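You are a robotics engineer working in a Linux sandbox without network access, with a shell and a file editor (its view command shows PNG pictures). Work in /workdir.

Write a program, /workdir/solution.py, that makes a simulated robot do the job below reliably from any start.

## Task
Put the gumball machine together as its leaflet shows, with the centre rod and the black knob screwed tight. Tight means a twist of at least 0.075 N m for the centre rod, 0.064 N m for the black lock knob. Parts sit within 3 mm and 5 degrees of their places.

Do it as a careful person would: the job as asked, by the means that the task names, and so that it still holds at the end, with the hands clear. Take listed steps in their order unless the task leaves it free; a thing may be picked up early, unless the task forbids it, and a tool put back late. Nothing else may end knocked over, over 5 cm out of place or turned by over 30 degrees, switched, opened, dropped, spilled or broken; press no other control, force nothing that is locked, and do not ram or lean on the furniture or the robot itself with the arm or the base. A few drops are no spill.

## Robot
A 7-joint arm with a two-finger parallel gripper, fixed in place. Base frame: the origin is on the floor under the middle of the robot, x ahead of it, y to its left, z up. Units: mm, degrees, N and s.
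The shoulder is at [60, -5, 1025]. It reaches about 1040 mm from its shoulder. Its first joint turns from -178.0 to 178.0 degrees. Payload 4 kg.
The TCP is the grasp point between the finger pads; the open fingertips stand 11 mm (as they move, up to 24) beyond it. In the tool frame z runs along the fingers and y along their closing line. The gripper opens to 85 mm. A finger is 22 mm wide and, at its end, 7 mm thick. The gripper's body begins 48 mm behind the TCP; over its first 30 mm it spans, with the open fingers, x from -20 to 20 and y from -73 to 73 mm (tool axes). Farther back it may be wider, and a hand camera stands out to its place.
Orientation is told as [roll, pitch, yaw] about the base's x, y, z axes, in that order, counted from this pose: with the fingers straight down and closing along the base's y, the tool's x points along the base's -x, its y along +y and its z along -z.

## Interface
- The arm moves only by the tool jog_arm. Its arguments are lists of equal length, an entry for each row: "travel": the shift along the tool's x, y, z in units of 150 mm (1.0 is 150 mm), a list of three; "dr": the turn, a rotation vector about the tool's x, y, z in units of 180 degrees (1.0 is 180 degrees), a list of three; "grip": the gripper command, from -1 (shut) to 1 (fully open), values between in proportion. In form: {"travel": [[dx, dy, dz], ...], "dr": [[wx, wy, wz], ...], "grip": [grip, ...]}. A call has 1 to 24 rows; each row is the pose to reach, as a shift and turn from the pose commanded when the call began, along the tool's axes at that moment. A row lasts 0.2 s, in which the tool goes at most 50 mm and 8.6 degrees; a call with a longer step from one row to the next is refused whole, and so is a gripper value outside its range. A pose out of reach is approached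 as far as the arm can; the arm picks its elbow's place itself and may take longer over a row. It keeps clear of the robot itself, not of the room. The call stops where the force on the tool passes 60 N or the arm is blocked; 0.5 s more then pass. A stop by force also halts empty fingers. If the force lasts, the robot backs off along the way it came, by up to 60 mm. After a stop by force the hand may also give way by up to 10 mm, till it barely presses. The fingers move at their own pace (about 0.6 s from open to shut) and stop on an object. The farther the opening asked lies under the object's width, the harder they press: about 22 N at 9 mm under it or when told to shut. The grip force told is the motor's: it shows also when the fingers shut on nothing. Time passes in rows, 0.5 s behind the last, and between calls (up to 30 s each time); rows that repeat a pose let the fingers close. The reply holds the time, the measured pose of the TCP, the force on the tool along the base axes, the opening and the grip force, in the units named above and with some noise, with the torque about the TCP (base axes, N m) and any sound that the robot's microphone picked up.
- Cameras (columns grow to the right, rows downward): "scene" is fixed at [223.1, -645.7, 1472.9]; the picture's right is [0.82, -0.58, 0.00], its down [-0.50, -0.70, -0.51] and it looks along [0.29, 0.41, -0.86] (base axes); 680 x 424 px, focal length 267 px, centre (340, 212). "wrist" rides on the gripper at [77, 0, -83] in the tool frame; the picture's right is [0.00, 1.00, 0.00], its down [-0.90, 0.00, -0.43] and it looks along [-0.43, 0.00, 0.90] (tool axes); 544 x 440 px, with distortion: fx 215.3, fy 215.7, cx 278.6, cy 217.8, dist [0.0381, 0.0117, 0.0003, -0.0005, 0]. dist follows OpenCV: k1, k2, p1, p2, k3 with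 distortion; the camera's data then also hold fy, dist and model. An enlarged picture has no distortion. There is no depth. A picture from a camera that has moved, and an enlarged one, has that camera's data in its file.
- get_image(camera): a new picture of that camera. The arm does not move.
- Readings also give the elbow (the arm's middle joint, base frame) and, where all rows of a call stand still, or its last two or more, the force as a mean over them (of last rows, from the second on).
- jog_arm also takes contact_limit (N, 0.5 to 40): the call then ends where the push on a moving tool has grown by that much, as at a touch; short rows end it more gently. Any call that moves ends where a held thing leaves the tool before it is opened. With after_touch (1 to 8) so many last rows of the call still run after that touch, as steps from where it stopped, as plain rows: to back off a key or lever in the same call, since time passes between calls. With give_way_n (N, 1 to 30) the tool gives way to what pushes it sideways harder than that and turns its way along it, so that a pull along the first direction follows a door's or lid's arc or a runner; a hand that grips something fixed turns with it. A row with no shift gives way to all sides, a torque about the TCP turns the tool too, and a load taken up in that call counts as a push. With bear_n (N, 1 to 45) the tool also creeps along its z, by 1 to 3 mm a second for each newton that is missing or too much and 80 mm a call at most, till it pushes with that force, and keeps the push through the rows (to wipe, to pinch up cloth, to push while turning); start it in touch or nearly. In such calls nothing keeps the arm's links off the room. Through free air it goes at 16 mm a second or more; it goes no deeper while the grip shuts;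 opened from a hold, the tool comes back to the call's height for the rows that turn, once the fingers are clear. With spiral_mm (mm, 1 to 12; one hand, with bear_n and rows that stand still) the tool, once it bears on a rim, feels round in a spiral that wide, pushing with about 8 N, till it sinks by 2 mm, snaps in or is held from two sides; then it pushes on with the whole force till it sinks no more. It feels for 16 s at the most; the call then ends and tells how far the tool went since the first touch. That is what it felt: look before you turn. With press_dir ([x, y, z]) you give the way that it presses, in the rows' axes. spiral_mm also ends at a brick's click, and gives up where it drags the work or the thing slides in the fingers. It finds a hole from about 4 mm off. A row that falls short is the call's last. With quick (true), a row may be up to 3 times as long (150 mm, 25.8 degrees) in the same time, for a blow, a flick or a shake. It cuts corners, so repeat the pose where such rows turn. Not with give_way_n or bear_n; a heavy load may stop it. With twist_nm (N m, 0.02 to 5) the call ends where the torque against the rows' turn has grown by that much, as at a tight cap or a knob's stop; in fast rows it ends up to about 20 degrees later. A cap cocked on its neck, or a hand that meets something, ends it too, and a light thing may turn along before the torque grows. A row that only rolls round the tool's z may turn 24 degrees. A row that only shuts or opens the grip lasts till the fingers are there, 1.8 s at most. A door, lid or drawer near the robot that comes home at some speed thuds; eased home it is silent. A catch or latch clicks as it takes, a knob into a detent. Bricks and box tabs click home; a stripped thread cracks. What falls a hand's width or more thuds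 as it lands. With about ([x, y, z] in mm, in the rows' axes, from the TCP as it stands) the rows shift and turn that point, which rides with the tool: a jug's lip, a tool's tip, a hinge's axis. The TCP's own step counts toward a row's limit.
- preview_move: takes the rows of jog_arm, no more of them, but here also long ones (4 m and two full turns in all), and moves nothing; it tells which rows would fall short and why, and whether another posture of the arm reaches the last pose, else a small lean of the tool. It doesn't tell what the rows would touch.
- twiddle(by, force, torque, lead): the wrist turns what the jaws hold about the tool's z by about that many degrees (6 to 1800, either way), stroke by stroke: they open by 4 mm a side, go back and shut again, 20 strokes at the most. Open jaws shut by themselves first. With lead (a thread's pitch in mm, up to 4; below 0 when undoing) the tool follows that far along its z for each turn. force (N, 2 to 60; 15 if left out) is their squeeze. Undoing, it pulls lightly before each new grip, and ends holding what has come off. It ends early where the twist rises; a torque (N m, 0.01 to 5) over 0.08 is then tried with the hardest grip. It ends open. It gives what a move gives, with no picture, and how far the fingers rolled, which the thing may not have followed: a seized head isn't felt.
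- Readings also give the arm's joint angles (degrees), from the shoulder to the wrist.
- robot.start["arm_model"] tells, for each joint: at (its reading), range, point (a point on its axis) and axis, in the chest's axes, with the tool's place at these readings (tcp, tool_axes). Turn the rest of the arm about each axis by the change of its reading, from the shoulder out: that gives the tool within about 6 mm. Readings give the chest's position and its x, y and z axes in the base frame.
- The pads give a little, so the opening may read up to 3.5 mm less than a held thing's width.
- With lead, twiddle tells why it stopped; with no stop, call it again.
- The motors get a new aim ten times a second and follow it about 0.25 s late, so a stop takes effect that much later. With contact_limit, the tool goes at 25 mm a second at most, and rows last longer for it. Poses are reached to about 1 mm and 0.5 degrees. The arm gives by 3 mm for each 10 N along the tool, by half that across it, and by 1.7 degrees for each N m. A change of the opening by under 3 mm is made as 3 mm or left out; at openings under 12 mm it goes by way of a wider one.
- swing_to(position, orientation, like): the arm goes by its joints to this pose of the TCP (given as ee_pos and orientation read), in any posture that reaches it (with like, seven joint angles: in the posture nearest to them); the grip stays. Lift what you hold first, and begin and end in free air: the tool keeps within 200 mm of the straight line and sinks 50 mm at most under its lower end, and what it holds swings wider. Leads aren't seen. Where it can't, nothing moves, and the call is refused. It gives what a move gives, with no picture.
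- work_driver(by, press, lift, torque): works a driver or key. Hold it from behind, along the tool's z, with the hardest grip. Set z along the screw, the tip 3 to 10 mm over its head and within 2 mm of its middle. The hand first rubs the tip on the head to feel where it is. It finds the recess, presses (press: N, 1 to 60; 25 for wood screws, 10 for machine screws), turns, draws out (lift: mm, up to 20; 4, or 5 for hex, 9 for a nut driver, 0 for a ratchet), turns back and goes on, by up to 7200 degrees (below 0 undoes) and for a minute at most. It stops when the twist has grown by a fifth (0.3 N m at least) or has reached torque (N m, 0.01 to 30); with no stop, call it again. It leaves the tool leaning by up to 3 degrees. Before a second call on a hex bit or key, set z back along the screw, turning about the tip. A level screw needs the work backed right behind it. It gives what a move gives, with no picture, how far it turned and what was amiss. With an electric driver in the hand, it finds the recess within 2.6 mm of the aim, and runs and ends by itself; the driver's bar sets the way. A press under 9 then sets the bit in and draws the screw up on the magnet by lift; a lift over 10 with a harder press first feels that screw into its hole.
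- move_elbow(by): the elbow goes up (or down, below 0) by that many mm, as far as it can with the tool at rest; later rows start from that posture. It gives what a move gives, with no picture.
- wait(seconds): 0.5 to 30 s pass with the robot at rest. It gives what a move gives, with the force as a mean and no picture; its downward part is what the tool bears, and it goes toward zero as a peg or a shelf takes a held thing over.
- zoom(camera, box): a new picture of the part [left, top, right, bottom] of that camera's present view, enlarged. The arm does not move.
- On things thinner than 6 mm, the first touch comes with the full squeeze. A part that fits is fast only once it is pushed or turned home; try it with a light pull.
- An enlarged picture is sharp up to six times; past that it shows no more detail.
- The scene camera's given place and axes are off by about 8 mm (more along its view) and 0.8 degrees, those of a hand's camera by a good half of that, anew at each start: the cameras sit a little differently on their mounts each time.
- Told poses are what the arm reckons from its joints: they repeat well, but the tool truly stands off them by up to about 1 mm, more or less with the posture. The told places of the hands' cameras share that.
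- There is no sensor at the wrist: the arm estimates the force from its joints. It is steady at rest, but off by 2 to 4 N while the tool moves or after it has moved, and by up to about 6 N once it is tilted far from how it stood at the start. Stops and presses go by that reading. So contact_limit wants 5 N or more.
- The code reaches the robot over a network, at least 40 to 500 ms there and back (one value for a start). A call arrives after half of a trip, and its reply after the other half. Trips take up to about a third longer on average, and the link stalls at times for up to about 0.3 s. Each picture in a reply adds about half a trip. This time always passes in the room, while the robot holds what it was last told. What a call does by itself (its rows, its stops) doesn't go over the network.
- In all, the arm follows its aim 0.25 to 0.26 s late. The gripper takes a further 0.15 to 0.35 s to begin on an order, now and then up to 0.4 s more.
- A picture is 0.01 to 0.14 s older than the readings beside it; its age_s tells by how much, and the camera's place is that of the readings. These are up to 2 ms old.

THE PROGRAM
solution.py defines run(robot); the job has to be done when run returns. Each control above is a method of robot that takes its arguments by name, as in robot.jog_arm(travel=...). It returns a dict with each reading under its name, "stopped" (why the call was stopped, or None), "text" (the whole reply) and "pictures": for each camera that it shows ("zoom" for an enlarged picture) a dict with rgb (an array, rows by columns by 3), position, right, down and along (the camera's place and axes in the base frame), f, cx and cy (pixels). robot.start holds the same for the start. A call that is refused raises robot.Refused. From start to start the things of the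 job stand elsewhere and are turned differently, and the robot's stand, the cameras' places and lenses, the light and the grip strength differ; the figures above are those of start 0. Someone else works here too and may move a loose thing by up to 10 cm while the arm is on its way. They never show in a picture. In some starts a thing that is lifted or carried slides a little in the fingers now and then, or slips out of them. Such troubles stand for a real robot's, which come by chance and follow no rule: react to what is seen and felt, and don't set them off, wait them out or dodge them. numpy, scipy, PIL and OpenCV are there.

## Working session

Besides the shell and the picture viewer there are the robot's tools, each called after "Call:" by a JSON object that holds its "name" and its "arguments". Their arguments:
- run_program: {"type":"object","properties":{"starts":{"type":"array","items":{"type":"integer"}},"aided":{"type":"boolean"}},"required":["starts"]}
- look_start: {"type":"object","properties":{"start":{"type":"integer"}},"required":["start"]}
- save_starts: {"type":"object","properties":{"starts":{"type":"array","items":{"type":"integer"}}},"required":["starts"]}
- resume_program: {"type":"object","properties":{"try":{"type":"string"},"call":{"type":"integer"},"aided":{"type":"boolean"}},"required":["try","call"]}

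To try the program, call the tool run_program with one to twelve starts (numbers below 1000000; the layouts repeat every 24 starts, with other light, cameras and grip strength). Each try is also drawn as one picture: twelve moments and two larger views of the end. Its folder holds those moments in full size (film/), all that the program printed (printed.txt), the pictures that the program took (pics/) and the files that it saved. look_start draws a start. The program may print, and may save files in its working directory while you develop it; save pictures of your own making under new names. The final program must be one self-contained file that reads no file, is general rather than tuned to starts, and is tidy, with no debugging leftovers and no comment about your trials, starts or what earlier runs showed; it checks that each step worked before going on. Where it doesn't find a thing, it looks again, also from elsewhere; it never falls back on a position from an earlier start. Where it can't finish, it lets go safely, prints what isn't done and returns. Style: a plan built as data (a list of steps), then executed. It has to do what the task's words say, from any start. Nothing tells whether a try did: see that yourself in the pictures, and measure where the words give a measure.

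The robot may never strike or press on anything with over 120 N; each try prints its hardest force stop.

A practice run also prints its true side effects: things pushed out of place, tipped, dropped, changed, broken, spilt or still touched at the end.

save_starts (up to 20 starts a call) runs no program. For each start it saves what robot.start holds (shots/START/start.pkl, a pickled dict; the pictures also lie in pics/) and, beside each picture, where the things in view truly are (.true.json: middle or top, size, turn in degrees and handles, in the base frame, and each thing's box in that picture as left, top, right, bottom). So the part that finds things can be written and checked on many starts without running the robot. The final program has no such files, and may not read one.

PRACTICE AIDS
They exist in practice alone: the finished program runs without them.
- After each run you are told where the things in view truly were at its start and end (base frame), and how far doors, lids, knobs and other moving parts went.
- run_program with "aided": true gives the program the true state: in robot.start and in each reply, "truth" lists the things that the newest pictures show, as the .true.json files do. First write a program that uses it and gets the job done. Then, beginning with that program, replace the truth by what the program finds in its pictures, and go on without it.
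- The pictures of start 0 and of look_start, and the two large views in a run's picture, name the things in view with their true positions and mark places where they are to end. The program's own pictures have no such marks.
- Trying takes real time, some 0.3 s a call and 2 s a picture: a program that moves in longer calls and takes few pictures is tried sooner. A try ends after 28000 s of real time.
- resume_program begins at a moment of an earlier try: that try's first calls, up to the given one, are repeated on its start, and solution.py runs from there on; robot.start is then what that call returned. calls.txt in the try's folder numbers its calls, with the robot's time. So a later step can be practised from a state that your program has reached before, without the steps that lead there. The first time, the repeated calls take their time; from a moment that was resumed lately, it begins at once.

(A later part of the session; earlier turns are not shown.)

```bash
cd /workdir && cat src/a_frames.py src/b_models.py
```

```text
"""Puts the gumball machine together in the order of its leaflet.

Every part has an edge model that is fitted to pictures of the hand camera: where it lies, how
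it sits in the fingers, and whether it has come to rest in its place. Lengths are in mm, angles
in degrees, and a pose is a 4 x 4 matrix.
"""
import copy
from contextlib import contextmanager
from dataclasses import dataclass, replace
from functools import cached_property, lru_cache, partial
from itertools import islice, product

import cv2
import numpy as np
from scipy.ndimage import distance_transform_edt
from scipy.spatial import Delaunay, KDTree
from scipy.spatial.transform import Rotation


class Setback(Exception):
    """Something did not work out; the step may be tried again."""
    attempts = 1


class Missing(Setback):
    """A whole search has been in vain, which uses up several attempts."""
    attempts = 5


# ---------------------------------------------------------------------------------- frames

X, Y, Z = np.eye(3)


def length(v):
    return np.sqrt(np.einsum("...i,...i", v, v))


def unit(v):
    return v / (length(v)[..., None] + 1e-12)


def wrap(angle, period=360):
    return (angle + period / 2) % period - period / 2


def angle_between(a, b):
    return np.degrees(np.arccos(np.clip(unit(a) @ unit(b), -1, 1)))


def bearing(v):
    return np.degrees(np.arctan2(v[1], v[0]))


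def toward(angle):
    return np.array([np.cos(np.radians(angle)), np.sin(np.radians(angle)), 0.0])


def shift(offset):
    pose = np.eye(4)
    pose[:3, 3] = offset
    return pose


def turn(rotation, centre=(0, 0, 0)):
    """The turn by a rotation vector about a point."""
    pose = np.eye(4)
    pose[:3, :3] = cv2.Rodrigues(np.radians(np.asarray(rotation, float)))[0]
    pose[:3, 3] = centre - pose[:3, :3] @ centre
    return pose


def raised(pose, height):
    return shift(Z * height) @ pose


def standing(place, yaw=0.0):
    return shift(place) @ turn(Z * yaw)


def inverse(pose):
    result = np.eye(4)
    result[:3, :3] = pose[:3, :3].T
    result[:3, 3] = -pose[:3, :3].T @ pose[:3, 3]
    return result


def apply(pose, points):
    points = np.asarray(points, float)
    return cv2.transform(points.reshape(-1, 1, 3), pose[:3]).reshape(points.shape) if points.size else points


def place_of(pose):
    return pose[:3, 3]


def yaw_of(pose):
    return bearing(pose[:3, 0])


def lean_of(pose):
    return angle_between(pose[:3, 2], Z)


def rotation_of(pose):
    return Rotation.from_matrix(pose[:3, :3]).as_rotvec(degrees=True)


def gap_between(a, b):
    """The distance and the angle between two poses."""
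    step = inverse(a) @ b
    return length(place_of(step)), length(rotation_of(step))


def motion(amounts):
    """Three shifts and three turns as a pose."""
    return shift(amounts[:3]) @ turn(amounts[3:])


def hand_pose(place, facing, tilt=0.0):
    """Fingers down with the camera on the side `facing`, the tips tilted toward that side."""
    return standing(place, facing) @ turn(X * 180) @ turn(Y * tilt)


# ---------------------------------------------------------------------------------- shapes

SIGHT_STEPS = np.geomspace(0.8, 220, 56)


def within(points, low, high):
    inside = True
    for axis, (least, most) in enumerate(zip(low, high)):
        inside = inside & (points[..., axis] > least) & (points[..., axis] < most)
    return inside


def line(a, b, spacing=2.5):
    """Points along a straight edge, each with the edge's direction."""
    a, b = np.array(a, float), np.array(b, float)
    count = max(2, round(np.linalg.norm(b - a) / spacing))
    points = a + (b - a) * ((np.arange(count) + 0.5) / count)[:, None]
    return np.hstack([points, np.tile(unit(b - a), (count, 1))])


def ring(radius, z, x=0.0, y=0.0, span=(0, 360), count=None):
    count = count or int(np.clip(radius * 2.2, 24, 90))
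    angles = span[0] + (np.arange(count) + 0.5) / count * (span[1] - span[0])
    out = np.array([toward(angle) for angle in angles])
    return np.hstack([out * radius + (x, y, z), np.cross(Z, out)])


def rectangle(x0, x1, y0, y1, z, corner=0.0, spacing=2.5):
    a, b, c, d = x0 + corner, x1 - corner, y0 + corner, y1 - corner
    edges = [line((a, y, z), (b, y, z), spacing) for y in (y0, y1)]
    edges += [line((x, c, z), (x, d, z), spacing) for x in (x0, x1)]
    if corner:
        edges += [ring(corner, z, x, y, (90 * k, 90 * k + 90), 3)
                  for k, (x, y) in enumerate([(b, d), (a, d), (a, c), (b, c)])]
    return np.vstack(edges)


def uprights(xs, ys, z0, z1, spacing=2.5):
    return np.vstack([line((x, y, z0), (x, y, z1), spacing) for x in xs for y in ys])


def moved(pose, edges):
    return np.concatenate([apply(pose, edges[..., :3]), edges[..., 3:] @ pose[:3, :3].T], -1)


def box(x0, x1, y0, y1, z0, z1, corner=0.0):
    """A solid: a box with rounded upright edges; the last entry is the radius of a bore."""
    return ((x0 + x1) / 2, (y0 + y1) / 2, (z0 + z1) / 2,
            abs(x1 - x0) / 2, abs(y1 - y0) / 2, abs(z1 - z0) / 2, corner, 0.0)


def tube(bore, radius, z0, z1):
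    return box(-radius, radius, -radius, radius, z0, z1, radius)[:-1] + (bore,)


class Shape:
    """Solids, for room and for what they hide, and the edges that a picture shows of them."""

    def __init__(self, solids, top=(), others=(), pillars=(), ball=None, paint=None, swatch=None,
                 period=0, disc=False, faint=0.36, sure=0.49):
        self.solids = np.array(solids, float)
        self.top = np.vstack([np.zeros((0, 6)), *top])        # edges that always show from above
        self.others = np.vstack([np.zeros((0, 6)), *others])
        self.pillars = pillars                                # (radius, z0, z1) of upright cylinders
        self.ball = ball                                      # (radius, z) of a glass sphere
        self.paint = paint                                    # the colour at the swatch's points
        self.swatch = None if swatch is None else swatch[:, :3]
        self.period = period                                  # the turn after which it looks the same
        self.disc = disc                                      # round, but for some marks
        self.faint = faint                                    # with less support it counts as not seen
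        self.sure = sure                                      # the support needed where it is not expected
        self.low = (self.solids[:, :3] - self.solids[:, 3:6]).min(0)
        self.high = (self.solids[:, :3] + self.solids[:, 3:6]).max(0)
        self.centre = (self.low + self.high) / 2
        self.radius = np.linalg.norm(self.high - self.centre)

    def distance(self, points, cap):
        """How far points lie outside the solids, up to a cap; below zero inside."""
        nearest = np.full(len(points), float(cap))
        reach = max(cap, 0)
        near = np.flatnonzero(within(points, self.low - reach, self.high + reach))
        for x, y, z, dx, dy, dz, corner, bore in self.solids if len(near) else ():
            close = near[abs(points[near, 2] - z) < dz + reach]
            u, v, w = (abs(points[close] - (x, y, z)) - (dx - corner, dy - corner, dz)).T
            side = np.hypot(np.maximum(u, 0), np.maximum(v, 0)) + np.minimum(np.maximum(u, v), 0) - corner
            if bore:
                side = np.maximum(side, bore - corner - side)
            gap = np.hypot(np.maximum(side, 0), np.maximum(w, 0)) + np.minimum(np.maximum(side, w), 0)
            nearest[close] = np.minimum(nearest[close], gap)
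        return nearest

    @cached_property
    def skin(self):
        """Points all over the solids' surface."""
        patches = []
        for x, y, z, dx, dy, dz, corner, _ in self.solids:
            spacing = np.clip(min(dx, dy) / 3, 4, 14)
            rim = rectangle(x - dx, x + dx, y - dy, y + dy, 0, min(corner, dx, dy), spacing)[:, :3]
            if corner == dx:
                rim = ring(dx, 0, x, y, count=max(12, int(6.3 * dx / spacing)))[:, :3]
            elif not corner:
                rim = np.vstack([rim, [(x + a, y + b, 0) for a in (-dx, dx) for b in (-dy, dy)]])
            patches += [rim + Z * level for level in np.linspace(z - dz, z + dz, int(2 * dz / spacing) + 2)]
        return np.vstack(patches)

    def around(self, point, reach):
        """The same shape with only the edges near a point."""
        part = copy.copy(self)
        part.top, part.others = (edges[length(edges[:, :3] - point) < reach] for edges in (self.top, self.others))
        part.pillars = [pillar for pillar in self.pillars if pillar[2] > point[2] - reach]
        part.paint = None
        return part

    def outlines(self, eyes):
        """The edges of the round sides as seen from each of some places."""
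        found = [np.zeros((len(eyes), 0, 6))]
        side = unit(np.cross(Z, eyes))[:, None]
        for radius, z0, z1 in self.pillars:
            axis = line(Z * z0, Z * z1)
            sight = np.maximum(np.linalg.norm(eyes[:, :2], axis=1), radius)[:, None, None]
            sine = radius / sight
            for sign in (1, -1):
                offset = radius * (sign * side * np.sqrt(1 - sine ** 2) + np.cross(side, Z) * sine)
                found.append(axis + np.concatenate([offset, 0 * offset], 2))
        if self.ball:
            radius, z = self.ball
            back = (eyes - Z * z)[:, None]
            sine = radius / np.linalg.norm(back, axis=2, keepdims=True)
            up = np.cross(unit(back), side)
            cos, sin = ring(1, 0, count=90).T[:2, :, None]
            points = Z * z + radius * (unit(back) * sine + (side * cos + up * sin) * np.sqrt(1 - sine ** 2))
            found.append(np.concatenate([points, up * cos - side * sin], 2))
        return np.concatenate(found, 1)

    def unhidden(self, edges, eye):
        return edges if self.ball else edges[~self.hides(edges[:, :3], eye, -0.1)]

    def edges(self, eye):
        """The edges that the shape itself does not hide from an eye."""
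        return self.unhidden(np.vstack([self.top, self.others, self.outlines(eye[None])[0]]), eye)

    def lying(self, rest):
        """The same shape with those edges for its top that show from above when it lies like `rest`."""
        fallen = copy.copy(self)
        fallen.top = self.unhidden(np.vstack([self.top, self.others]), self.centre + rest[2, :3] * 300)
        fallen.disc, fallen.period = False, 360
        return fallen

    def attitudes(self):
        """The ways in which it may lie after a fall, but for its yaw; broad things only come to lean."""
        for lean in range(0, 181 if self.high[0] < 32 else 31, 15):
            sides = 1 if self.disc or not self.period else max(1, round(24 * np.sin(np.radians(lean))))
            for side in np.arange(sides) * 360 / sides:
                pose = turn(toward(side) * lean)
                yield raised(pose, -apply(pose, self.skin)[:, 2].min())

    def rights_itself(self, pose):
        """Whether it comes to stand on its base when it is let go at a pose."""
        points, volumes = apply(pose, self.skin), self.solids[:, 3:6].prod(1)
        pivot = points[points[:, 2] < points[:, 2].min() + 0.3].mean(0)
        weight = apply(pose, volumes @ self.solids[:, :3] / volumes.sum())
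        return lean_of(pose) < 8 or lean_of(pose) < 50 and (pivot - weight) @ unit(pose[:3, 2] * (1, 1, 0)) > 1.5

    def hides(self, points, eye, margin):
        """Which lines of sight from points to an eye come within a margin of the solids."""
        rays, far = unit(eye - points), length(eye - points)
        closest = np.clip(((self.centre - points) * rays).sum(1), 0, far)
        hidden = length(points + rays * closest[:, None] - self.centre) < self.radius
        points, rays, far, steps = points[hidden], rays[hidden], far[hidden], SIGHT_STEPS + max(margin, 0) * 4
        crossings = (np.unique(self.solids[:, 2]) - points[:, 2:]) / (rays[:, 2:] + 1e-9)
        steps = np.hstack([np.tile(steps, (len(points), 1)), np.maximum(crossings, steps[0])])
        samples = points[:, None] + rays[:, None] * np.minimum(steps, far[:, None] - 30)[..., None]
        hidden[hidden] = (self.distance(samples.reshape(-1, 3), margin) < margin).reshape(steps.shape).any(1)
        return hidden


def face_plate(height):
    """The solid and the edges of the plate by which a front part slides in the rails."""
    top = ([line((-28, y, height - 0.2), (28, y, height - 0.2), 2.5) for y in (-3.8, -0.2)]
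           + [line((x, -2.8, height - 0.2), (x, -1.2, height - 0.2), 0.12) for x in (-29.8, 29.8)])
    return (box(-29.7, 29.7, -3.7, -0.3, 0.3, height - 0.3), np.vstack(top),
            np.vstack([uprights((-29.8, 29.8), (-3.8, -0.2), 2, height - 1, spacing=3.5),
                       rectangle(-29.8, 29.8, -3.8, -0.2, 0.2, spacing=3.5)]))


def body_shape():
    sides = (1, -1)
    return Shape(
        [box(-60, 60, -66, 60, 0, 11, 15), box(-47.5, 47.5, -47.5, 47.5, 11, 93.6, 12), tube(0, 8, 94, 127)]
        + [box(30.6 * s, 37 * s, -57.6, -47, 11, 93) for s in sides]
        + [box(25.2 * s, 30.6 * s, -57.6, -53.3, 11, 93) for s in sides],
        top=[rectangle(-47.6, 47.6, -47.6, 47.6, 93.9, 12), ring(6.4, 129, count=36), ring(5.3, 129, count=36)]
        + [rectangle(33.2 * s, 37 * s, -57.6, -46.6, 94.4, spacing=1.5) for s in sides]
        + [line((25.4 * s, -57.6, 94.4), (30.4 * s, -57.6, 94.4), 1.2) for s in sides],
        others=[rectangle(-59.4, 59.4, -65.4, 59.4, 11.2, 15, spacing=3.5),
                uprights((-37, -25.2, 25.2, 37), (-57.7,), 14, 92, spacing=5)],
        paint="red", swatch=rectangle(-36, 36, -36, 36, 94, spacing=18), period=360)


def chute_shape():
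    plate, plate_top, plate_sides = face_plate(35)
    return Shape(
        [plate, box(-16.4, 16.4, -27.5, -25.6, 1.9, 17.6), box(-16.4, 16.4, -27.5, -4, 1.9, 3.3)]
        + [box(14.8 * s, 16.4 * s, -25.6, -4, 1.9, 19.5) for s in (1, -1)],
        top=[plate_top, line((-15.5, -27.7, 17.8), (15.5, -27.7, 17.8), 1.8)]
        + [line((x, -24.5, 19.7), (x, -5.5, 19.7), 1.8) for x in (-16.55, -14.65, 14.65, 16.55)],
        others=[plate_sides, rectangle(-16.6, 16.6, -27.7, -4, 1.7, spacing=3.5),
                uprights((-16.6, 16.6), (-27.7,), 3, 17, spacing=3.5)],
        paint="plain", swatch=rectangle(-15, 15, -25, -2, 20, spacing=10), period=360)


def coin_shape():
    plate, plate_top, plate_sides = face_plate(47)
    boss = moved(shift((0, 0, 18)) @ turn(X * 90), ring(13, 9.7))
    return Shape(
        [plate, box(-4.6, 4.6, -27.4, -9.5, 6, 26.6), box(-9.5, 9.5, -9.5, -4, 9.5, 26.5)],
        top=[plate_top, rectangle(-4.8, 4.8, -27.6, -9.8, 26.8, 2.3, spacing=1.2)],
        others=[plate_sides, boss, rectangle(-4.8, 4.8, -27.6, -9.8, 5.8, 2.3, spacing=3.5),
                uprights((-4.4, 4.4), (-27.2,), 8, 25, spacing=3.5), line((-8, -3.9, 41), (8, -3.9, 41))],
        paint="gold", swatch=np.vstack([line((-26, -2, 44), (26, -2, 44), 13), line((0, -25, 22), (0, -11, 22), 7),
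                                        line((-28, -2, 12), (28, -2, 12), 28)]),
        period=360)


def wheel_shape():
    pockets = [ring(11.4, 10, *toward(angle)[:2] * 30) for angle in (0, 120, 240)]
    return Shape([tube(8.8, 45.9, 0, 9.9), tube(8.8, 14.9, 10, 20), tube(8.8, 13, 20, 21.9)],
                 top=[ring(46, 10), ring(8.7, 22), ring(13, 22), *pockets],
                 others=[ring(46, 0), ring(15, 20)], paint="light", swatch=ring(43.5, 10, count=12), period=120, disc=True)


def plate_shape():
    springs = [line((27, y + side, 3.7), (42, y + side, 3.7)) for y in (-7, 0, 7) for side in (-1.5, 1.5)]
    return Shape([tube(15.7, 50, 0, 2.5), tube(15.7, 20.4, 2.5, 14.9), box(26, 43, -8, 8, 2.5, 3.5)],
                 top=[ring(50.1, 2.6), ring(15.6, 15), ring(20.5, 15), ring(10.7, 2.7, -31.5, count=48)],
                 others=[ring(20.5, 2.7), *springs], paint="plain", swatch=ring(46, 3, count=12),
                 period=360, disc=True)


def tray_shape():
    return Shape([box(-118, 118, -158, 158, 0, 1, 14)]
                 + [box(112 * s, 119 * s, -150, 150, 0, 11.5) for s in (1, -1)]
                 + [box(-110, 110, 152 * s, 159 * s, 0, 11.5) for s in (1, -1)],
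                 top=[rectangle(-119.5, 119.5, -159.5, 159.5, 11.6, 12, spacing=8)],
                 others=[rectangle(-114.5, 114.5, -154.5, 154.5, 11.6, 8, spacing=8)],
                 paint="plain", swatch=rectangle(-105, 105, -145, 145, 4, spacing=40), period=180, faint=0.26)


def leaflet_shape():
    width, height, lean = 212, 303, 29
    sheet = turn(X * (90 - lean))
    slabs = [(z, (z + 20) * np.tan(np.radians(lean))) for z in np.arange(0, 250, 20)]
    return Shape([box(1 - width, width - 1, y + 1, 188, z, z + 20) for z, y in slabs],
                 top=[moved(sheet, line((-width, 0, 0), (width, 0, 0), 6))]
                 + [moved(sheet, line((x, 0, 0), (x, height / 3, 0), 2.5)) for x in (-width, width)],
                 paint="light", swatch=moved(sheet, line((9 - width, 4, 0), (width - 9, 4, 0), 30)),
                 period=360, faint=0.3)


SHAPES = {
    "body": body_shape(),
    "chute": chute_shape(),
    "coin mechanism": coin_shape(),
    "hopper": Shape([tube(8.8, 53, 0, 3.9), tube(52.8, 55.9, 3.5, 23.9)],
                    top=[ring(56, 24), ring(52.7, 24), ring(8.7, 4, count=36)], others=[ring(56, 3.5)],
                    paint="red", swatch=ring(28, 4, count=12)),
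    "dosing wheel": wheel_shape(),
    "brush plate": plate_shape(),
    "centre rod": Shape([tube(0, 3.9, 0, 125), tube(0, 6.9, 10, 14), tube(0, 7.7, 40, 69.8)],
                        top=[ring(3, 126.8, count=28), ring(7.85, 69.9)],
                        others=[ring(7.85, 39.9), ring(7, 14.1), ring(7, 9.9), ring(4, 113.3),
                                ring(4, 70, count=16), ring(3, -0.1, count=16)],
                        pillars=[(4, 72, 123), (8.15, 41, 69), (4, 15, 38), (4, 2, 9)], faint=0.255, sure=0.3),
    "globe": Shape([tube(46, 49, 0, 10), tube(48, 57, 10, 24), tube(56, 61, 24, 62), tube(50, 58, 62, 76),
                    tube(38, 50, 76, 86), tube(27, 42, 86, 92), tube(26.4, 29, 92, 104)],
                   top=[ring(26.4, 103.8), ring(26.4, 91.7)], others=[ring(29, 103.9), ring(45.8, 0.4)],
                   ball=(60.9, 44), faint=0.16, sure=0.2),
    "lid": Shape([tube(4.8, 24, 0, 8), tube(4.8, 34.8, 8, 9.9), tube(4.8, 24, 10, 14), tube(4.8, 12.9, 14, 25.9)],
                 top=[ring(35, 10), ring(13, 26), ring(4.7, 26)], others=[ring(13, 17)],
                 paint="red", swatch=ring(26, 14, count=12)),
    "knob": Shape([tube(0, 14.1, 0, 14.4), tube(0, 9, 14, 17.5)],
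                  top=[ring(14.3, 14.5, count=48)], others=[ring(14.3, 0.2, count=48), ring(4.3, 0)], pillars=[(14.5, 1, 14)],
                  paint="dark", swatch=ring(9, 12, count=10)),
    "first tray": tray_shape(),
    "second tray": tray_shape(),
    "leaflet": leaflet_shape(),
}


def finger_length(opening):
    """How far the fingertips stand beyond the TCP; they swing forward as they close."""
    return np.sqrt(57.15 ** 2 - (opening / 2 - 5) ** 2) - 32.9


@lru_cache(maxsize=None)
def hand_shape(opening):
    half, tip = opening / 2, finger_length(opening)
    solids = [box(-20, 20, -64, 64, -78, -58), box(-38, 38, -45, 45, -140, -78, 30), tube(0, 48, -350, -135),
              box(60, 103, -19, 19, -116, -76), box(38, 85, -48, 48, -175, -112), box(-68, -38, -22, 22, -175, -115)]
    for side in (1, -1):
        solids += [box(-11, 11, side * half, side * (half + 7.5), tip - 20, tip),
                   box(-11, 11, side * half, side * (half + 13), tip - 38, tip - 20),
                   box(-14, 14, side * (half + 2), side * (half + 31), tip - 56, tip - 38),
                   box(-20, 20, side * half * 0.6, side * (half + 16), -48, tip - 40),
                   box(-20, 20, side * 8, side * 64, -60, -48),
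                   box(-14, 14, side * half, side * (0.55 * half + 50), -48, tip - 52)]
    return Shape(solids)


@dataclass
class Thing:
    shape: Shape
    pose: np.ndarray

    @property
    def middle(self):
        return apply(self.pose, self.shape.centre)

    def room_to(self, other, cap):
        """How far the other thing is away, up to a cap; below zero where they overlap."""
        if length(self.middle - other.middle) > self.shape.radius + other.shape.radius + cap:
            return cap
        return min(two.shape.distance(apply(inverse(two.pose) @ one.pose, one.shape.skin), cap).min()
                   for one, two in ((self, other), (other, self)))

    @property
    def points(self):
        return apply(self.pose, self.shape.skin)

    @property
    def bottom(self):
        return self.points[:, 2].min()

    def covers(self, points, margin=0):
        """Which points lie over or under its footprint."""
        local = apply(inverse(self.pose), points)[:, :2]
        if self.shape.period and not self.shape.disc:
            return within(local, self.shape.low[:2] - margin, self.shape.high[:2] + margin)
        return length(local) < self.shape.high[0] + margin
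```

```bash
cd /workdir && cat src/d_arm.py src/e_room.py src/f_grasps.py
```

```text
# ------------------------------------------------------------------------------------- arm

SHOULDER = np.array([60.0, 0.0, 1025.0])
UPPER_ARM, FOREARM, HAND = 420.8, 314.4, 309.5
LONGEST_REACH, STEEPEST_NOD, WIDEST_ROLL = 724, 110, 162
WIDEST_OPENING = 85.2


def wrist_of(pose):
    return place_of(pose) - pose[:3, 2] * HAND - SHOULDER


def reach_to(points):
    return length((points - SHOULDER)[..., :2])


def facing_of(pose):
    """The side of the hand on which the camera is."""
    return bearing(pose[:3, 0] + np.cross(Z, pose[:3, 1]))


def tilt_of(pose):
    """The rotation vector by which the fingers are tilted from straight down."""
    return unit(np.cross(pose[:3, 2], Z)) * (180 - lean_of(pose))


def roll_of(pose):
    return wrap(facing_of(pose) - bearing(wrist_of(pose)))


def posture_for(pose):
    """The joints' angles at a pose, with the elbow up."""
    def corner(a, b, opposite):
        return np.degrees(np.arccos(np.clip((a * a + b * b - opposite ** 2) / (2 * a * b), -1, 1)))

    def swivel(start, end, axis):
        return np.degrees(np.arctan2(np.cross(start, end) @ axis, start @ end))

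    wrist, fingers = wrist_of(pose), pose[:3, 2]
    lift = angle_between(wrist, Z) - corner(UPPER_ARM, length(wrist), FOREARM)
    bend = 180 - corner(UPPER_ARM, FOREARM, length(wrist))
    across = toward(bearing(wrist) + 90)
    forearm = turn(across * (lift + bend))[:3, 2]
    hinge = np.cross(forearm, fingers)
    side = 1 if hinge @ across > 0 else -1
    return [bearing(wrist), lift, 0, bend, swivel(across, side * hinge, -forearm),
            side * angle_between(forearm, fingers), swivel(side * hinge, -pose[:3, 1], -fingers)]


def reachable(pose, slack=0.0):
    return (330 - slack < length(wrist_of(pose)) < LONGEST_REACH + slack
            and abs(roll_of(pose)) < WIDEST_ROLL + slack and posture_for(pose)[5] < STEEPEST_NOD + slack)


def drawn_in(pose):
    """The pose, drawn toward the robot as far as the arm's length calls for."""
    wrist = wrist_of(pose)
    allowed = np.sqrt(max((LONGEST_REACH - 4) ** 2 - wrist[2] ** 2, 0))
    return shift(toward(bearing(wrist)) * min(0, allowed - length(wrist[:2]))) @ pose


def home(outward):
    """A pose high over the near edge of the table."""
    return hand_pose(SHOULDER + toward(outward) * 450 + Z * 100, outward)


def path(start, goal, stride, twist):
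    """Poses on the straight way to a goal, rolling the way round that the last joint allows."""
    spin = roll_of(goal) - roll_of(start) + wrap(bearing(wrist_of(goal)) - bearing(wrist_of(start)))
    way, tilt, sway = place_of(goal - start), tilt_of(start), tilt_of(goal) - tilt_of(start)
    count = int(max(length(way) / stride, (abs(spin) + length(sway)) / twist)) + 1
    return [shift(place_of(start) + way * share) @ turn(tilt + sway * share)
            @ hand_pose(0 * Z, facing_of(start) + spin * share) for share in np.arange(1, count + 1) / count]


class Arm:
    """The robot's controls, in terms of poses."""

    def __init__(self, robot):
        self.robot = robot
        self.grip = 1.0
        self.read(robot.start)
        self.lens = robot.start["pictures"]["wrist"]
        self.mount = inverse(self.pose) @ camera_pose(self.lens)

    def read(self, reply):
        self.pose = shift(reply["ee_pos"])
        self.pose[:3, :3] = Rotation.from_euler("xyz", reply["orientation"], degrees=True).as_matrix() * (-1, 1, -1)
        self.opening = reply["opening"]
        self.holds = reply["opening"] > 1.5 and reply["gripper_force"] > 3
        self.force = np.array(reply["force"])
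        self.joints = np.array(reply["joint angles"])
        return reply

    def jog(self, start, poses, **options):
        """Runs rows to poses reckoned from `start`; tells why they stopped, if they did."""
        steps = [inverse(start) @ pose for pose in poses]
        reply = self.read(self.robot.jog_arm(travel=[(place_of(step) / 150).tolist() for step in steps],
                                             dr=[(rotation_of(step) / 180).tolist() for step in steps],
                                             grip=[self.grip] * len(steps), **options))
        return reply["stopped"] or ("out of reach" if "out of reach" in reply["text"] else None)

    def follow(self, poses, **options):
        start = self.pose
        for part in np.array_split(poses, len(poses) // 23 + 1):
            stop = self.jog(start, [*part, part[-1]], **options)
            if stop:
                return stop
            start = part[-1]
        return None

    def move(self, *goals, stride=35):
        poses = [self.pose]
        for goal in goals:
            poses += path(poses[-1], goal, stride, 8)
        stop = self.follow(poses[1:])
        if stop:
            raise Setback(f"the arm stopped on its way ({stop})")

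    def trim(self, goal):
        """Goes a short way to a goal, and takes up what is left of it."""
        for _ in range(4):
            distance, angle = gap_between(self.pose, goal)
            if distance < 0.3 and angle < 0.25:
                return
            self.move(goal, stride=8)

    def feel(self, goal, stride, limit=7):
        """Moves toward a goal until something is touched; tells whether something was."""
        return self.follow(path(self.pose, goal, stride, 3), contact_limit=limit) is not None

    def open_to(self, opening):
        self.grip = float(np.clip(2 * opening / WIDEST_OPENING - 1, -1, 1))
        self.jog(self.pose, [self.pose] * 2)

    def twiddle(self, **options):
        """Turns what the fingers hold; tells how far, and whether the twist has stopped them."""
        reply = self.read(self.robot.twiddle(**options))
        self.grip = -1.0 if self.holds else 2 * self.opening / WIDEST_OPENING - 1
        return abs(reply["fingers rolled"]), "torque" in (reply["stopped"] or "")

    def unwinding(self):
        """The poses by which the hand rolls back from the end of the last joint."""
        excess = self.joints[6] - np.clip(self.joints[6], -110, 110)
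        return [self.pose @ turn(Z * excess * share) for share in np.linspace(0, 1, 10)[1:] if excess]

    def unwind(self):
        if self.unwinding():
            self.follow(self.unwinding())

    def folded_over(self):
        """Whether the wrist is bent the other way than the elbow-up posture has it."""
        return abs(self.joints[4]) > 100 or self.joints[5] < 0 and posture_for(self.pose)[5] > 45

    def raise_elbow(self):
        if abs(self.joints[2]) > 20:
            self.read(self.robot.move_elbow(by=300))

    def swing(self, goal):
        """Goes to a pose in the elbow-up posture, whatever posture the arm is in."""
        angles = Rotation.from_matrix(goal[:3, :3] * (-1, 1, -1)).as_euler("xyz", degrees=True)
        self.read(self.robot.swing_to(position=place_of(goal).tolist(), orientation=angles.tolist(),
                                      like=[float(angle) for angle in posture_for(goal)]))

    def view(self, point, width):
        """A picture by the hand camera, enlarged so that it spans `width` at a point."""
        camera = self.pose @ self.mount
        whole = View(self.lens, camera)
        half = whole.size / 2 * np.clip(width * whole.scale(point) / whole.size[1], 0.15, 1)
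        middle = np.clip(whole.project(point), half, whole.size - half)
        frame = np.rint([*(middle - half), *(middle + half)]).astype(int).tolist()
        return View(self.robot.zoom(camera="wrist", box=frame)["pictures"]["zoom"], camera, self.pose, self.opening)

    def vantage(self, point, distance, facing, tilt, slant):
        """The hand's pose from which the camera sees a point clear of the fingers, `slant` to one side."""
        pose = hand_pose(point, facing, tilt)
        sight = (pose @ self.mount @ turn(X * 14) @ turn(Y * slant))[:3, 2]
        return drawn_in(shift(-sight * distance) @ pose @ shift(-place_of(self.mount)))


# ------------------------------------------------------------------------------------ room

TRAYS = ("first tray", "second tray")
FURNISHINGS = (*TRAYS, "leaflet")
FRONT_PARTS = ("chute", "coin mechanism")
SCREWED = ("centre rod", "knob")
IN_HOLDERS = (*FRONT_PARTS, "centre rod")
PLAINEST_FIRST = ("hopper", "lid", "dosing wheel", "brush plate", "coin mechanism", "globe", "chute", "knob",
                  "centre rod")
PITCH, THREAD = 1.25, 7.5
TRAY_FLOOR = 4
GRID = 6
TIGHT, AMPLE = 1.5, 8
SIDESTEPS = [0 * Z] + [toward(angle) * step for step in (40, 110) for angle in range(0, 360, 60)]


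def askew(name, pose):
    return lean_of(pose) > (10 if name in FRONT_PARTS else 3.5)


class Room:
    """What is known to stand on the table, and the ways past it."""

    def __init__(self):
        self.table = 740.0              # a common height, until the camera has measured it
        self.things = {}
        self.machine = ["body"]         # the things that have been put together
        self.lost = {}                  # where each missing thing was last known to be
        self.ground = np.zeros((0, 3))  # places on the trays and between them
        self.bare = np.zeros(0)         # how far around each of them nothing unknown lies

    def others(self, *names):
        return [thing for name, thing in self.things.items() if name not in names]

    def blinds(self, *names):
        return [(thing.shape, thing.pose, 0.0) for thing in self.others(*names, "globe", *FURNISHINGS)]

    def trays(self):
        return [self.things[name] for name in TRAYS if name in self.things]

    def lose(self, name):
        self.lost[name] = self.things.pop(name).middle

    def seat(self, step):
        return self.things["body"].pose @ shift(step.seat)

    def assume_seated(self, step):
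        """Notes, for the camera to bear out, that a part stands in its seat or on its thread."""
        part = self.things[step.part]
        part.pose = standing(place_of(self.seat(step)) + Z * THREAD * bool(step.twist), yaw_of(part.pose))

    def on_machine(self, pose):
        return pose[2, 3] > self.table + 9 and length((pose - self.things["body"].pose)[:2, 3]) < 55

    def move_machine(self, pose):
        step = pose @ inverse(self.things["body"].pose)
        for name in self.machine:
            self.things[name].pose = step @ self.things[name].pose

    def refit(self, name, pose, views, spread=5.0):
        """Fits a thing that rests near a pose to the views that show it; its height takes two of them."""
        shape = SHAPES[name]
        if name in FURNISHINGS:
            return fit(shape, pose, views, (3 * spread, 3 * spread, 0, 0, 0, spread), self.blinds(name))
        views = [view for view in views if view.shows(view.project(apply(pose, shape.centre)))]
        depth = float(len(views) > 1)
        if askew(name, pose):
            return fit(shape, pose, views, spread * np.array([1, 1, depth, depth, depth, 1]), self.blinds(name))
        pitch = 2 * spread * depth * (name in FRONT_PARTS and not self.on_machine(pose))
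        yaw = 1.4 * spread * bool(shape.period)
        rise = THREAD if name in SCREWED and self.on_machine(pose) else min(spread, 4)
        return fit(shape, pose, views, (spread, spread, rise * depth, pitch, 0, yaw), self.blinds(name),
                   axes=pose @ shift(shape.centre), give=(spread, spread, 2 * depth, max(pitch, 0.2), 0.2, yaw))

    def locate(self, name, views):
        """Searches views for a thing, wherever it lies; tells whether it was found."""
        shape = SHAPES[name]
        large = name == "body" or name in FURNISHINGS
        rest = shift(Z * (self.table + (0 if large else 8 if name == "centre rod" else 2.5)))
        taken = self.others(name) if large else self.others(name, *TRAYS)
        guesses = distinct(shape, [guess for view in views for guess in scan(shape, rest, view, taken, coarse=name in FURNISHINGS)], 6)
        poses = [pose for _, pose in guesses]
        if shape.disc:
            poses = [best_turned(shape, self.refit(name, pose, views).pose, views, 8) for pose in poses[:2]]
        fits = [self.refit(name, pose, views) for pose in poses]
        fits = [found for found in fits if found.seen > 0.4 and found.support > shape.faint + 0.02
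                and all(Thing(shape, found.pose).room_to(thing, 0) > -3.4 for thing in taken)]

        def likelihood(found):
            away = length(place_of(found.pose - self.things["body"].pose))
            return found.support ** 2 * found.merit * np.exp(-away / 300) if name in FURNISHINGS else found.support

        if fits:
            self.things[name] = Thing(shape, max(fits, key=likelihood).pose)
        return bool(fits)

    def fit_fallen(self, name, views, level):
        """The best fit, if any, of a part that lies on a level in any attitude; the first view is from above."""
        shape, blinds = SHAPES[name], self.blinds(name)
        taken = self.others(name, *TRAYS) if level == self.table else []

        def raised_best(pose):
            back = views[0].eye - apply(pose, shape.centre)
            return max((judge(shape, shift(back * up / back[2]) @ pose, views, blinds, 9) for up in (-2, 4, 10, 17)),
                       key=lambda found: found.support)

        def possible(part):
            return -4 < part.bottom - level < 35 and all(part.room_to(thing, 0) > -3.4 for thing in taken + self.trays())

        def improved(poses, spread):
            poses = [best_turned(shape, pose, views, 8, blinds) if shape.disc else pose for pose in poses]
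            fits = [fit(shape, pose, views, (spread,) * 3 + (2.5 * spread,) * 3, blinds) for pose in poses]
            return sorted((found for found in fits if possible(Thing(shape, found.pose))), key=lambda found: -found.merit)

        guesses = [guess for rest in shape.attitudes()
                   for guess in scan(shape.lying(rest), raised(rest, level + 2), views[0], taken, 2, coarse=True)]
        fits = [raised_best(pose) for _, pose in sorted(guesses, key=lambda guess: -guess[0])[:120]]
        fits = improved([found.pose for found in sorted(fits, key=lambda found: -found.support)[:16]], 5)
        twins = [found.pose @ turn(axis * 180, shape.solids[0, :3]) for found in fits[:2] for axis in (X, Y, Z)]
        return next(iter(improved([found.pose for found in fits[:5]] + twins, 3)), None)

    def map_ground(self, views):
        """Lays a grid over the space between the known things, and notes how bare it looks."""
        outline = np.vstack([thing.points[:, :2] for thing in self.others("leaflet")])
        (x0, y0), (x1, y1) = outline.min(0) - GRID, outline.max(0) + GRID
        grid = np.mgrid[x0:x1:GRID, y0:y1:GRID, self.table:self.table + 1]
        places = grid.reshape(3, -1).T
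        for tray in self.trays():
            places[tray.covers(places), 2] += TRAY_FLOOR
        bare = np.min([view.busy(places, 3) for view in views], 0) < 0.22
        for thing in self.others(*IN_HOLDERS, *FURNISHINGS):
            bare |= thing.covers(places, 12)
        bare &= Delaunay(outline).find_simplex(places[:, :2]) >= 0
        self.ground, self.bare = places, distance_transform_edt(bare.reshape(grid.shape[1:3])).ravel() * GRID

    def crowding(self, ghosts, ignored, yielding=()):
        """What it costs that things pass so near to others; infinite if one that stays is in the way."""
        cost = 0.0
        for name, thing in self.things.items():
            room = AMPLE if name in ignored else min(ghost.room_to(thing, AMPLE) for ghost in ghosts)
            if room < TIGHT and name not in yielding:
                return np.inf
            cost += 10 if room < TIGHT else (AMPLE - room) / 3
        return cost

    def clearance(self, movers, pose, cap):
        """The least room that things riding with a pose have to all others and to the table."""
        movers = [Thing(mover.shape, pose @ mover.pose) for mover in movers]
        return min([cap] + [mover.bottom - self.table for mover in movers]
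                   + [mover.room_to(thing, cap) for mover in movers for thing in self.others()])

    def route(self, start, goal, movers):
        """Poses that lead to a goal clear of all things, as low as will do."""
        ends = [(place_of(end), self.clearance(movers, end, 16) - 1.5) for end in (start, goal)]

        def free(a, b):
            return all(reachable(pose, 6) and self.clearance(movers, pose, 16)
                       > min(most, *(room + slope * length(place_of(pose) - place) for place, room in ends))
                       for pose in path(a, b, 12, 8))

        def way_up(end, level):
            tops = (drawn_in(shift(offset) @ raised(end, max(level - end[2, 3], 0))) for offset in SIDESTEPS)
            return next(([top] for top in tops if free(end, top)), None)

        for most, slope in ((14, 0.1), (3, 0.0)):
            if free(start, goal):
                return [goal]
            for level in np.arange(min(start[2, 3], goal[2, 3]) + 25, self.table + 420, 25):
                first = way_up(start, level)
                last = first and way_up(goal, level)
                if last and free(*first, *last):
                    return [*first, *last, goal]
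        return None

# ---------------------------------------------------------------------------------- grasps

HOVER = 22
STEEPEST_TILT = 62


@dataclass(eq=False)
class Grasp:
    hand: np.ndarray        # the hand's pose in the part's frame
    width: float            # of the part between the pads
    opening: float          # of the fingers as they come and go
    drawback: float         # how much less sure it is than the best
    seats: bool             # whether it also serves to seat the part
    slanting: bool = False  # whether the hand comes along its fingers rather than along the part's axis

    @property
    def way(self):
        return -self.hand[:3, 2] if self.slanting else Z

    def rise(self, shape):
        """How far back from the grasp the hand waits, with the fingertips clear of the part."""
        return (shape.skin @ self.way).max() - apply(self.hand, Z * finger_length(self.width)) @ self.way + HOVER

    def over(self, pose, height):
        """The hand's pose, drawn back from the grasp of the part at a pose."""
        return pose @ shift(self.way * height) @ self.hand

    def ends(self, pose, rise):
        lifted = [raised(pose @ self.hand, rise)] if self.slanting else []
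        return [self.over(pose, height) for height in (0, rise)] + lifted

    def ghosts(self, pose, rise):
        """The open hand on its way to the part at a pose."""
        return [Thing(hand_shape(round(self.opening)), self.over(pose, height))
                for height in np.linspace(0, rise, int(rise / 25) + 2)]

    def tilt(self, pose):
        return 180 - lean_of(pose @ self.hand)

    def clears_ground(self, part):
        """Whether the hand stays over the part's lowest point, and the more so the farther from the fingertips."""
        return self.tilt(part.pose) < STEEPEST_TILT and all(
            (apply(part.pose @ self.hand, skin)[:, 2] - part.bottom > np.clip(-skin[:, 2] / 6, 1.2, 10)).all()
            for skin in (hand_shape(round(opening)).skin for opening in (self.width, self.opening)))

    def clears_part(self, shape):
        return all(Thing(hand_shape(round(opening)), self.hand).room_to(Thing(shape, np.eye(4)), 1) > 0.5
                   for opening in (self.width + 2, self.opening))


def pinch(point, facing, tilt, width, spare, drawback, seats=True):
    """The grasp over a point that reaches down to that point's level."""
    aside = np.clip(tilt / 2, -5, 5)
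    tips = np.array(point) + Z * (11 - abs(aside)) * abs(np.sin(np.radians(tilt)))
    hand = hand_pose(tips, facing, tilt) @ shift((aside, 0, -finger_length(width)))
    return Grasp(hand, width, width + 2 * spare, drawback, seats)


def round_grasps(width, level, tilts, spare=7, seats=True):
    return [pinch(Z * level, facing, tilt, width, spare, tilt / 8, seats)
            for tilt in tilts for facing in range(0, 360, 15)]


def front_grasps(width, levels, setback, height):
    """By what stands out in front of the face plate, or, just to move the part, by the plate's top or ends."""
    return ([pinch((0, -setback - 16 * np.cos(np.radians(tilt)), level), 90, tilt, width, 5, abs(tilt - 19) / 10 + rank)
             for rank, level in enumerate(levels) for tilt in (19, 14, 26)]
            + [pinch((0, -2, height - 12), facing, tilt, 5, 7, 1 + abs(tilt) / 10, seats=False)
               for facing in (0, 180) for tilt in (0, 15, -15)]
            + [pinch((0, -2, height - 16), facing, tilt, 60, 6, 2 + tilt / 10, seats=False)
               for facing in (90, 270) for tilt in (0, 15, 25)])


GRASPS = {
    "body": round_grasps(16, 101, [0]),
    "chute": front_grasps(34, (4, 8), 11, 35),
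    "coin mechanism": front_grasps(10, (9, 15), 12, 47),
    "hopper": [pinch(toward(facing + side) * 54.2 + Z * 8, facing, tilt, 5, 7, tilt / 8)
               for tilt in (0, 15) for facing in range(0, 360, 15) for side in (90, -90)],
    "dosing wheel": round_grasps(29.5, 11.5, (0, 8, 15, 22, 30)),
    "brush plate": round_grasps(40, 4.7, (0, 8, 15, 22)),
    "centre rod": round_grasps(16, 59, [0]),
    "globe": round_grasps(58, 97.5, (0, 6, 12, 18)),
    "lid": round_grasps(26, 17, (0, 8, 15, 22)),
    "knob": round_grasps(28.5, 2.5, [0], 5) + round_grasps(28.5, 9.5, (0, 15), 5, seats=False),
}

# Where a part that has fallen over can be pinched: the point, the closing line and the width.
PINCHES = {
    "chute": [((0, -16, 10), X, 34), ((0, -25, 9.8), Z, 16), ((0, -2, 9), X, 60), ((0, -2, 26), X, 60),
              *(((x, -2, z), Y, 5) for x, z in ((-25, 18), (25, 18), (0, 30)))],
    "coin mechanism": [((0, -19, 16), X, 10), ((0, -19, 16.3), Z, 21), ((0, -2, 12), X, 60), ((0, -2, 35), X, 60),
                       *(((x, -2, z), Y, 5) for x, z in ((-24, 12), (24, 12), (-24, 35), (24, 35), (0, 41)))],
    "centre rod": [(Z * z, toward(angle), width) for z, width in ((55, 16), (27, 8), (84, 8), (102, 8), (120, 8))
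                   for angle in range(0, 180, 15)],
    "knob": [(Z * 7, toward(angle), 28.5) for angle in range(0, 180, 15)],
}
# How far that point lies from the middle of the pads' width, and from their ends.
BITES = ((0, 9), (0, 6), (3, 5.5), (5, 4.5), (6, 3.5), (6.5, 2.5))


def slanting_grasps(name, part):
    """The grasps of a fallen part from all sides, each as full as the ground and the part allow."""
    for point, across, width in PINCHES.get(name, ()):
        for closing, swivel in product((across, -across), range(0, 360, 8)):
            fingers = apply(turn(closing * swivel), Y if across is Z else Z)
            frame = shift(point)
            frame[:3, :3] = np.c_[np.cross(closing, fingers), closing, fingers]
            up, lever = np.sign((part.pose @ frame)[2, 0]), max(length(np.array(point) - part.shape.centre) - 20, 0)
            grasps = (Grasp(frame @ shift((up * aside, 0, depth - finger_length(width))), width, width + 11,
                            rank * 0.4 + lever / 8, seats=name == "centre rod" and width > 15, slanting=True)
                      for rank, (aside, depth) in enumerate(BITES))
            yield from islice((grasp for grasp in grasps if grasp.clears_ground(part) and grasp.clears_part(part.shape)), 1)


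def leaning_in(grasp, lean):
    """The part's attitude when it leans so as to take that much off the hand's tilt."""
    return turn(unit(tilt_of(grasp.hand)) * -lean)


def standing_ends(name, grasp):
    """The attitudes in which a grasp can leave a part so that it comes to stand."""
    parts = (Thing(SHAPES[name], leaning_in(grasp, lean)) for lean in range(0, 50, 6))
    return [part for part in parts if part.shape.rights_itself(part.pose) and grasp.clears_ground(part)]


def righting_grasps(name, part):
    return [grasp for grasp in slanting_grasps(name, part)
            if (grasp.seats or name != "centre rod") and standing_ends(name, grasp)]


def upright_grasps(name, part):
    if not askew(name, part.pose):
        return GRASPS[name]
    return [grasp for grasp in GRASPS[name] if lean_of(part.pose) < 40 and grasp.clears_ground(part)]
```

```bash
cd /workdir && cat src/g_plans.py
```

```text
# -------------------------------------------------------------------------------- planning

@dataclass
class Step:
    part: str
    seat: tuple             # its place in the body's frame
    entry: float            # the height over that place at which it meets the machine
    onto: str = "body"      # the thing that it is lined up with
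    twist: float = 0.0      # N m at which it counts as tight, if it is screwed on


PLAN = [
    Step("chute", (0, -48.6, 12), 82.5),
    Step("coin mechanism", (0, -48.6, 47), 47.5),
    Step("hopper", (0, 0, 95), 34),
    Step("dosing wheel", (0, 0, 99), 30),
    Step("brush plate", (0, 0, 109), 20),
    Step("centre rod", (0, 0, 119.3), 9.7, twist=0.075),
    Step("globe", (0, 0, 111.5), 135, onto="hopper"),
    Step("lid", (0, 0, 209.3), 37, onto="centre rod"),
    Step("knob", (0, 0, 236.6), 9.7, onto="centre rod", twist=0.064),
]
OVER_ENTRY = 10
CLEAR_OF_RIMS = 10


def step_for(part):
    return next(step for step in PLAN if step.part == part)


@lru_cache(maxsize=None)
def machine_shape(count):
    """The body with the parts of so many steps in their places; the glass is left out."""
    placed = [(SHAPES[step.part], step.seat) for step in PLAN[:count] if step.part != "globe"]
    placed.append((SHAPES["body"], (0, 0, 0)))
    top, others = (np.vstack([moved(shift(seat), getattr(shape, kind)) for shape, seat in placed])
                   for kind in ("top", "others"))
    solids = np.vstack([shape.solids + (*seat, 0, 0, 0, 0, 0) for shape, seat in placed])
    hidden = Shape(solids).hides(top[:, :3], Z * 450, -0.1)
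    return Shape(solids, [top[~hidden]], [top[hidden], others], period=360, disc=count > len(FRONT_PARTS), faint=0.33)


@dataclass
class Move:
    cost: float
    grasp: Grasp
    stops: list             # the poses that the part is taken to
    ghosts: list            # what must have room for it


def awkwardness(*poses):
    """How near poses come to the limits of the arm; infinite beyond them."""
    if not all(map(reachable, poses)):
        return np.inf
    return max((roll_of(pose) / 120) ** 2 + (max(length(wrist_of(pose)) - 690, 0) / 25) ** 2
               + (max(25 - posture_for(pose)[5], 0) / 10) ** 2 + (max(150 - lean_of(pose), 0) / 20) ** 2 for pose in poses)


def cheapest(moves, surcharge):
    """The move that costs least with its surcharge, which is worked out only as far as needed."""
    best = None
    for move in sorted(moves, key=lambda move: move.cost):
        if move.cost >= (best.cost if best else np.inf):
            break
        move.cost += surcharge(move)
        if move.cost < (best.cost if best else np.inf):
            best = move
    return best


class Planner:
    """Works out how things can be moved in a room."""

    def __init__(self, room):
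        self.room = room
        self.failed = []        # poses of the hand at which taking or leaving something has gone wrong

    @contextmanager
    def trying(self, pose):
        self.failed.append(pose)
        yield
        self.failed.pop()

    def has_failed(self, pose):
        return any(distance < 12 and angle < 20 for distance, angle in map(partial(gap_between, pose), self.failed))

    def movable(self):
        return [name for name in PLAINEST_FIRST
                if name in self.room.things and name not in (*self.room.machine, "centre rod")]

    def in_the_way(self, move, name):
        return [other for other in self.movable() if other != name
                and min(ghost.room_to(self.room.things[other], AMPLE) for ghost in move.ghosts) < TIGHT]

    def taking(self, name, pose, yielding=(), grasps=upright_grasps):
        """The moves that take hold of a thing at a pose, the cheapest first."""
        room, shape = self.room, SHAPES[name]
        moves = []
        for grasp in grasps(name, Thing(shape, pose)):
            rise = grasp.rise(shape)
            cost = grasp.drawback + awkwardness(*grasp.ends(pose, rise))
            if cost < np.inf and not self.has_failed(pose @ grasp.hand):
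                ghosts = grasp.ghosts(pose, rise)
                cost += room.crowding(ghosts, [name, *room.machine * int(room.on_machine(pose))], yielding)
                moves.append(Move(cost, grasp, [], ghosts))
        return sorted((move for move in moves if move.cost < np.inf), key=lambda move: move.cost)

    def leaving(self, name, takes, goals, rise, ignored, yielding=()):
        """The best move that goes on from one of some takes to one of some goals."""
        def surcharge(move):
            if self.has_failed(move.stops[0] @ move.grasp.hand):
                return np.inf
            ghosts = [*move.grasp.ghosts(move.stops[0], rise), Thing(SHAPES[name], move.stops[0])]
            move.ghosts = move.ghosts + ghosts
            return self.room.crowding(ghosts, [name, *ignored], yielding)

        return cheapest((Move(take.cost + awkwardness(*take.grasp.ends(goal, rise)), take.grasp, [goal], take.ghosts)
                         for take in takes for goal in goals
                         if not take.grasp.slanting or take.grasp.clears_ground(Thing(SHAPES[name], goal))), surcharge)

    def seating(self, step, takes, body=None, yielding=()):
        """The best move that goes on from one of some takes to the part's seat."""
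        body = self.room.things["body"].pose if body is None else body
        seats = [body @ standing(step.seat, spin) for spin in range(0, 360, SHAPES[step.part].period or 15)]
        return self.leaving(step.part, [take for take in takes if take.grasp.seats], seats,
                            step.entry + OVER_ENTRY, self.room.machine, yielding)

    def fetching(self, step, yielding):
        """The best move that takes a part from where it lies to its seat."""
        pose = self.room.things[step.part].pose
        grasps = slanting_grasps if step.part == "centre rod" and lean_of(pose) > 15 else upright_grasps
        return self.seating(step, self.taking(step.part, pose, yielding, grasps), yielding=yielding)

    def spots(self, name, keep_clear, size):
        """Poses on bare ground at which a part has room and is easy to take, the best first."""
        room, shape = self.room, SHAPES[name]
        others = [*room.others(name, *TRAYS), *keep_clear]
        bare = room.bare - size
        places, bare = room.ground[bare > 2], bare[bare > 2]
        gaps = KDTree(np.vstack([other.points for other in others])).query(places + Z * shape.centre[2])[0]
        costs = (length(places - place_of(room.things["body"].pose)) / 150 + abs(reach_to(places) - 580) / 60
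                 - np.minimum(bare, 15) / 5 - np.minimum(gaps - size, 50) / 8)
        places = places[np.argsort(costs)]
        while len(places):
            pose = standing(places[0], bearing(places[0] - SHOULDER) - 90) @ shift(-shape.centre * (1, 1, 0))
            if all(Thing(shape, pose).room_to(other, 6) > 5 for other in others):
                yield pose
            places = places[length(places - places[0]) > 15]

    def parking(self, name, takes, keep_clear=()):
        """A move that goes on from one of some takes to a free spot, from which the part can be seated."""
        shape = SHAPES[name]
        for limit, spot in product((3.5, np.inf), islice(self.spots(name, keep_clear, shape.high[0]), 40 * bool(takes))):
            for yaws in ([0], [-40, 40], [-80, 80]) if shape.period == 360 else [range(0, 360, 30)]:
                goals = [turn(Z * yaw, apply(spot, shape.centre)) @ spot for yaw in yaws]
                move = self.leaving(name, takes[:12], goals, HOVER + shape.high[2], ())
                if move and move.cost < takes[0].cost + limit and any(
                        take.grasp.seats and take.cost < limit for take in self.taking(name, move.stops[0])):
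                    return move
        return None

    def laying(self, name, options, keep_clear):
        """A move that leaves a part on a free spot; each option is a take and an attitude to leave the part in.

        A part that is left lying is turned so that the next grasp can stand it up.
        """
        def effort(option):
            take, part = option
            return take.cost + lean_of(part.pose) / 4 + (take.grasp.tilt(part.pose) / 35) ** 2

        shape = SHAPES[name]
        options = [(take, part, None if lean_of(part.pose) < 60 else righting_grasps(name, part))
                   for take, part in sorted(options, key=effort)[:10]]
        spots = islice(self.spots(name, keep_clear, 0.9 * shape.radius), 15)
        for limit, spot, (take, part, onward) in product((5, np.inf), spots, options):
            centre = apply(spot, shape.centre * (1, 1, 0))
            rest = shift(centre - [*part.middle[:2], part.bottom]) @ part.pose
            goals = [turn(Z * yaw, centre) @ rest for yaw in range(0, 360, 20)]
            goals = [goal for goal in goals if onward is None
                     or sum(awkwardness(goal @ grasp.hand) < limit for grasp in onward) > len(onward) * 0.6]
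            move = self.leaving(name, [take], goals, take.grasp.rise(shape), ())
            if move and move.cost < take.cost + limit and (
                    onward is None or len(self.taking(name, move.stops[0], (), lambda *_: onward)) > len(onward) * 0.4):
                return move
        return None

    def righting(self, name, takes, keep_clear=()):
        """A move that stands a fallen part up or, failing that and for the rod, lays it on its side."""
        upright = [(take, part) for take in takes if name != "centre rod" for part in standing_ends(name, take.grasp)]
        lying = [(take, Thing(SHAPES[name], leaning_in(take.grasp, 90))) for take in takes]
        return (self.laying(name, upright, keep_clear)
                or self.laying(name, [(take, part) for take, part in lying if take.grasp.clears_ground(part)], keep_clear))

    def setting_aside(self, name, keep_clear, yielding=()):
        """The best move that takes a part from where it lies to a free spot."""
        pose = self.room.things[name].pose
        return (self.parking(name, self.taking(name, pose, yielding), keep_clear)
                or self.righting(name, self.taking(name, pose, yielding, slanting_grasps), keep_clear))

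    def workability(self, body):
        """What the first and the last step cost with the body at a pose."""
        cost = 0.0
        for step in (PLAN[-1], PLAN[0]):
            takes = [Move(grasp.drawback, grasp, [], []) for grasp in GRASPS[step.part][:3]]
            move = self.seating(step, takes, body, self.movable())
            if move is None:
                return np.inf
            cost += move.cost - 9 * len(self.in_the_way(move, step.part))
        return cost

    def shoving(self):
        """The best move that slides and turns the body to where it can be worked on."""
        room = self.room
        body = room.things["body"]
        takes = self.taking("body", body.pose, self.movable())

        def sweep(start, offset, spin):
            shares = np.linspace(0, 1, int(max(length(offset) / 15, abs(spin) / 9)) + 2)
            return [shift(offset * share) @ start @ turn(Z * spin * share) for share in shares]

        def surcharge(move):
            slid, goal = move.stops
            poses = sweep(body.pose, place_of(slid - body.pose), 0)
            cost = room.crowding([Thing(body.shape, pose) for pose in (goal, slid)], [*room.machine, *self.movable()])
            cost += self.workability(goal) if cost < np.inf else 0
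            if cost == np.inf:
                return cost
            spin = wrap(yaw_of(goal) - yaw_of(slid))
            turning = sweep(slid, 0 * Z, spin)
            if room.crowding([Thing(body.shape, pose) for pose in turning], [*room.machine, *self.movable()]) > 2:
                turning = [raised(pose, CLEAR_OF_RIMS) for pose in turning]
                cost += 3 + max(reach_to(place_of(slid)) - 590, 0) / 5
            move.stops = [slid, *turning, goal]
            move.grasp = min((take.grasp for take in takes),
                             key=lambda grasp: awkwardness(*(pose @ grasp.hand for pose in (body.pose, *turning[::3], goal))))
            move.ghosts = [Thing(body.shape, pose) for pose in poses[1:] + turning]
            move.ghosts += [Thing(hand_shape(30), pose @ move.grasp.hand) for pose in poses + turning]
            return cost + room.crowding(move.ghosts, room.machine, self.movable())

        moves = []
        for offset in np.mgrid[-130:131:10, -130:131:10, 0:1].reshape(3, -1).T if takes else ():
            slid = shift(offset) @ body.pose
            square = wrap(bearing(place_of(slid) - SHOULDER) - 90 - yaw_of(slid))
            for spin in {0, *(15 * round(wrap(square + aside) / 15) for aside in range(-45, 46, 15))}:
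                cost = length(offset) / 40 + abs(spin) / 120 + abs(wrap(spin - square)) / 60
                moves.append(Move(cost, None, [slid, slid @ turn(Z * spin)], []))
        return cheapest(moves, surcharge)
```

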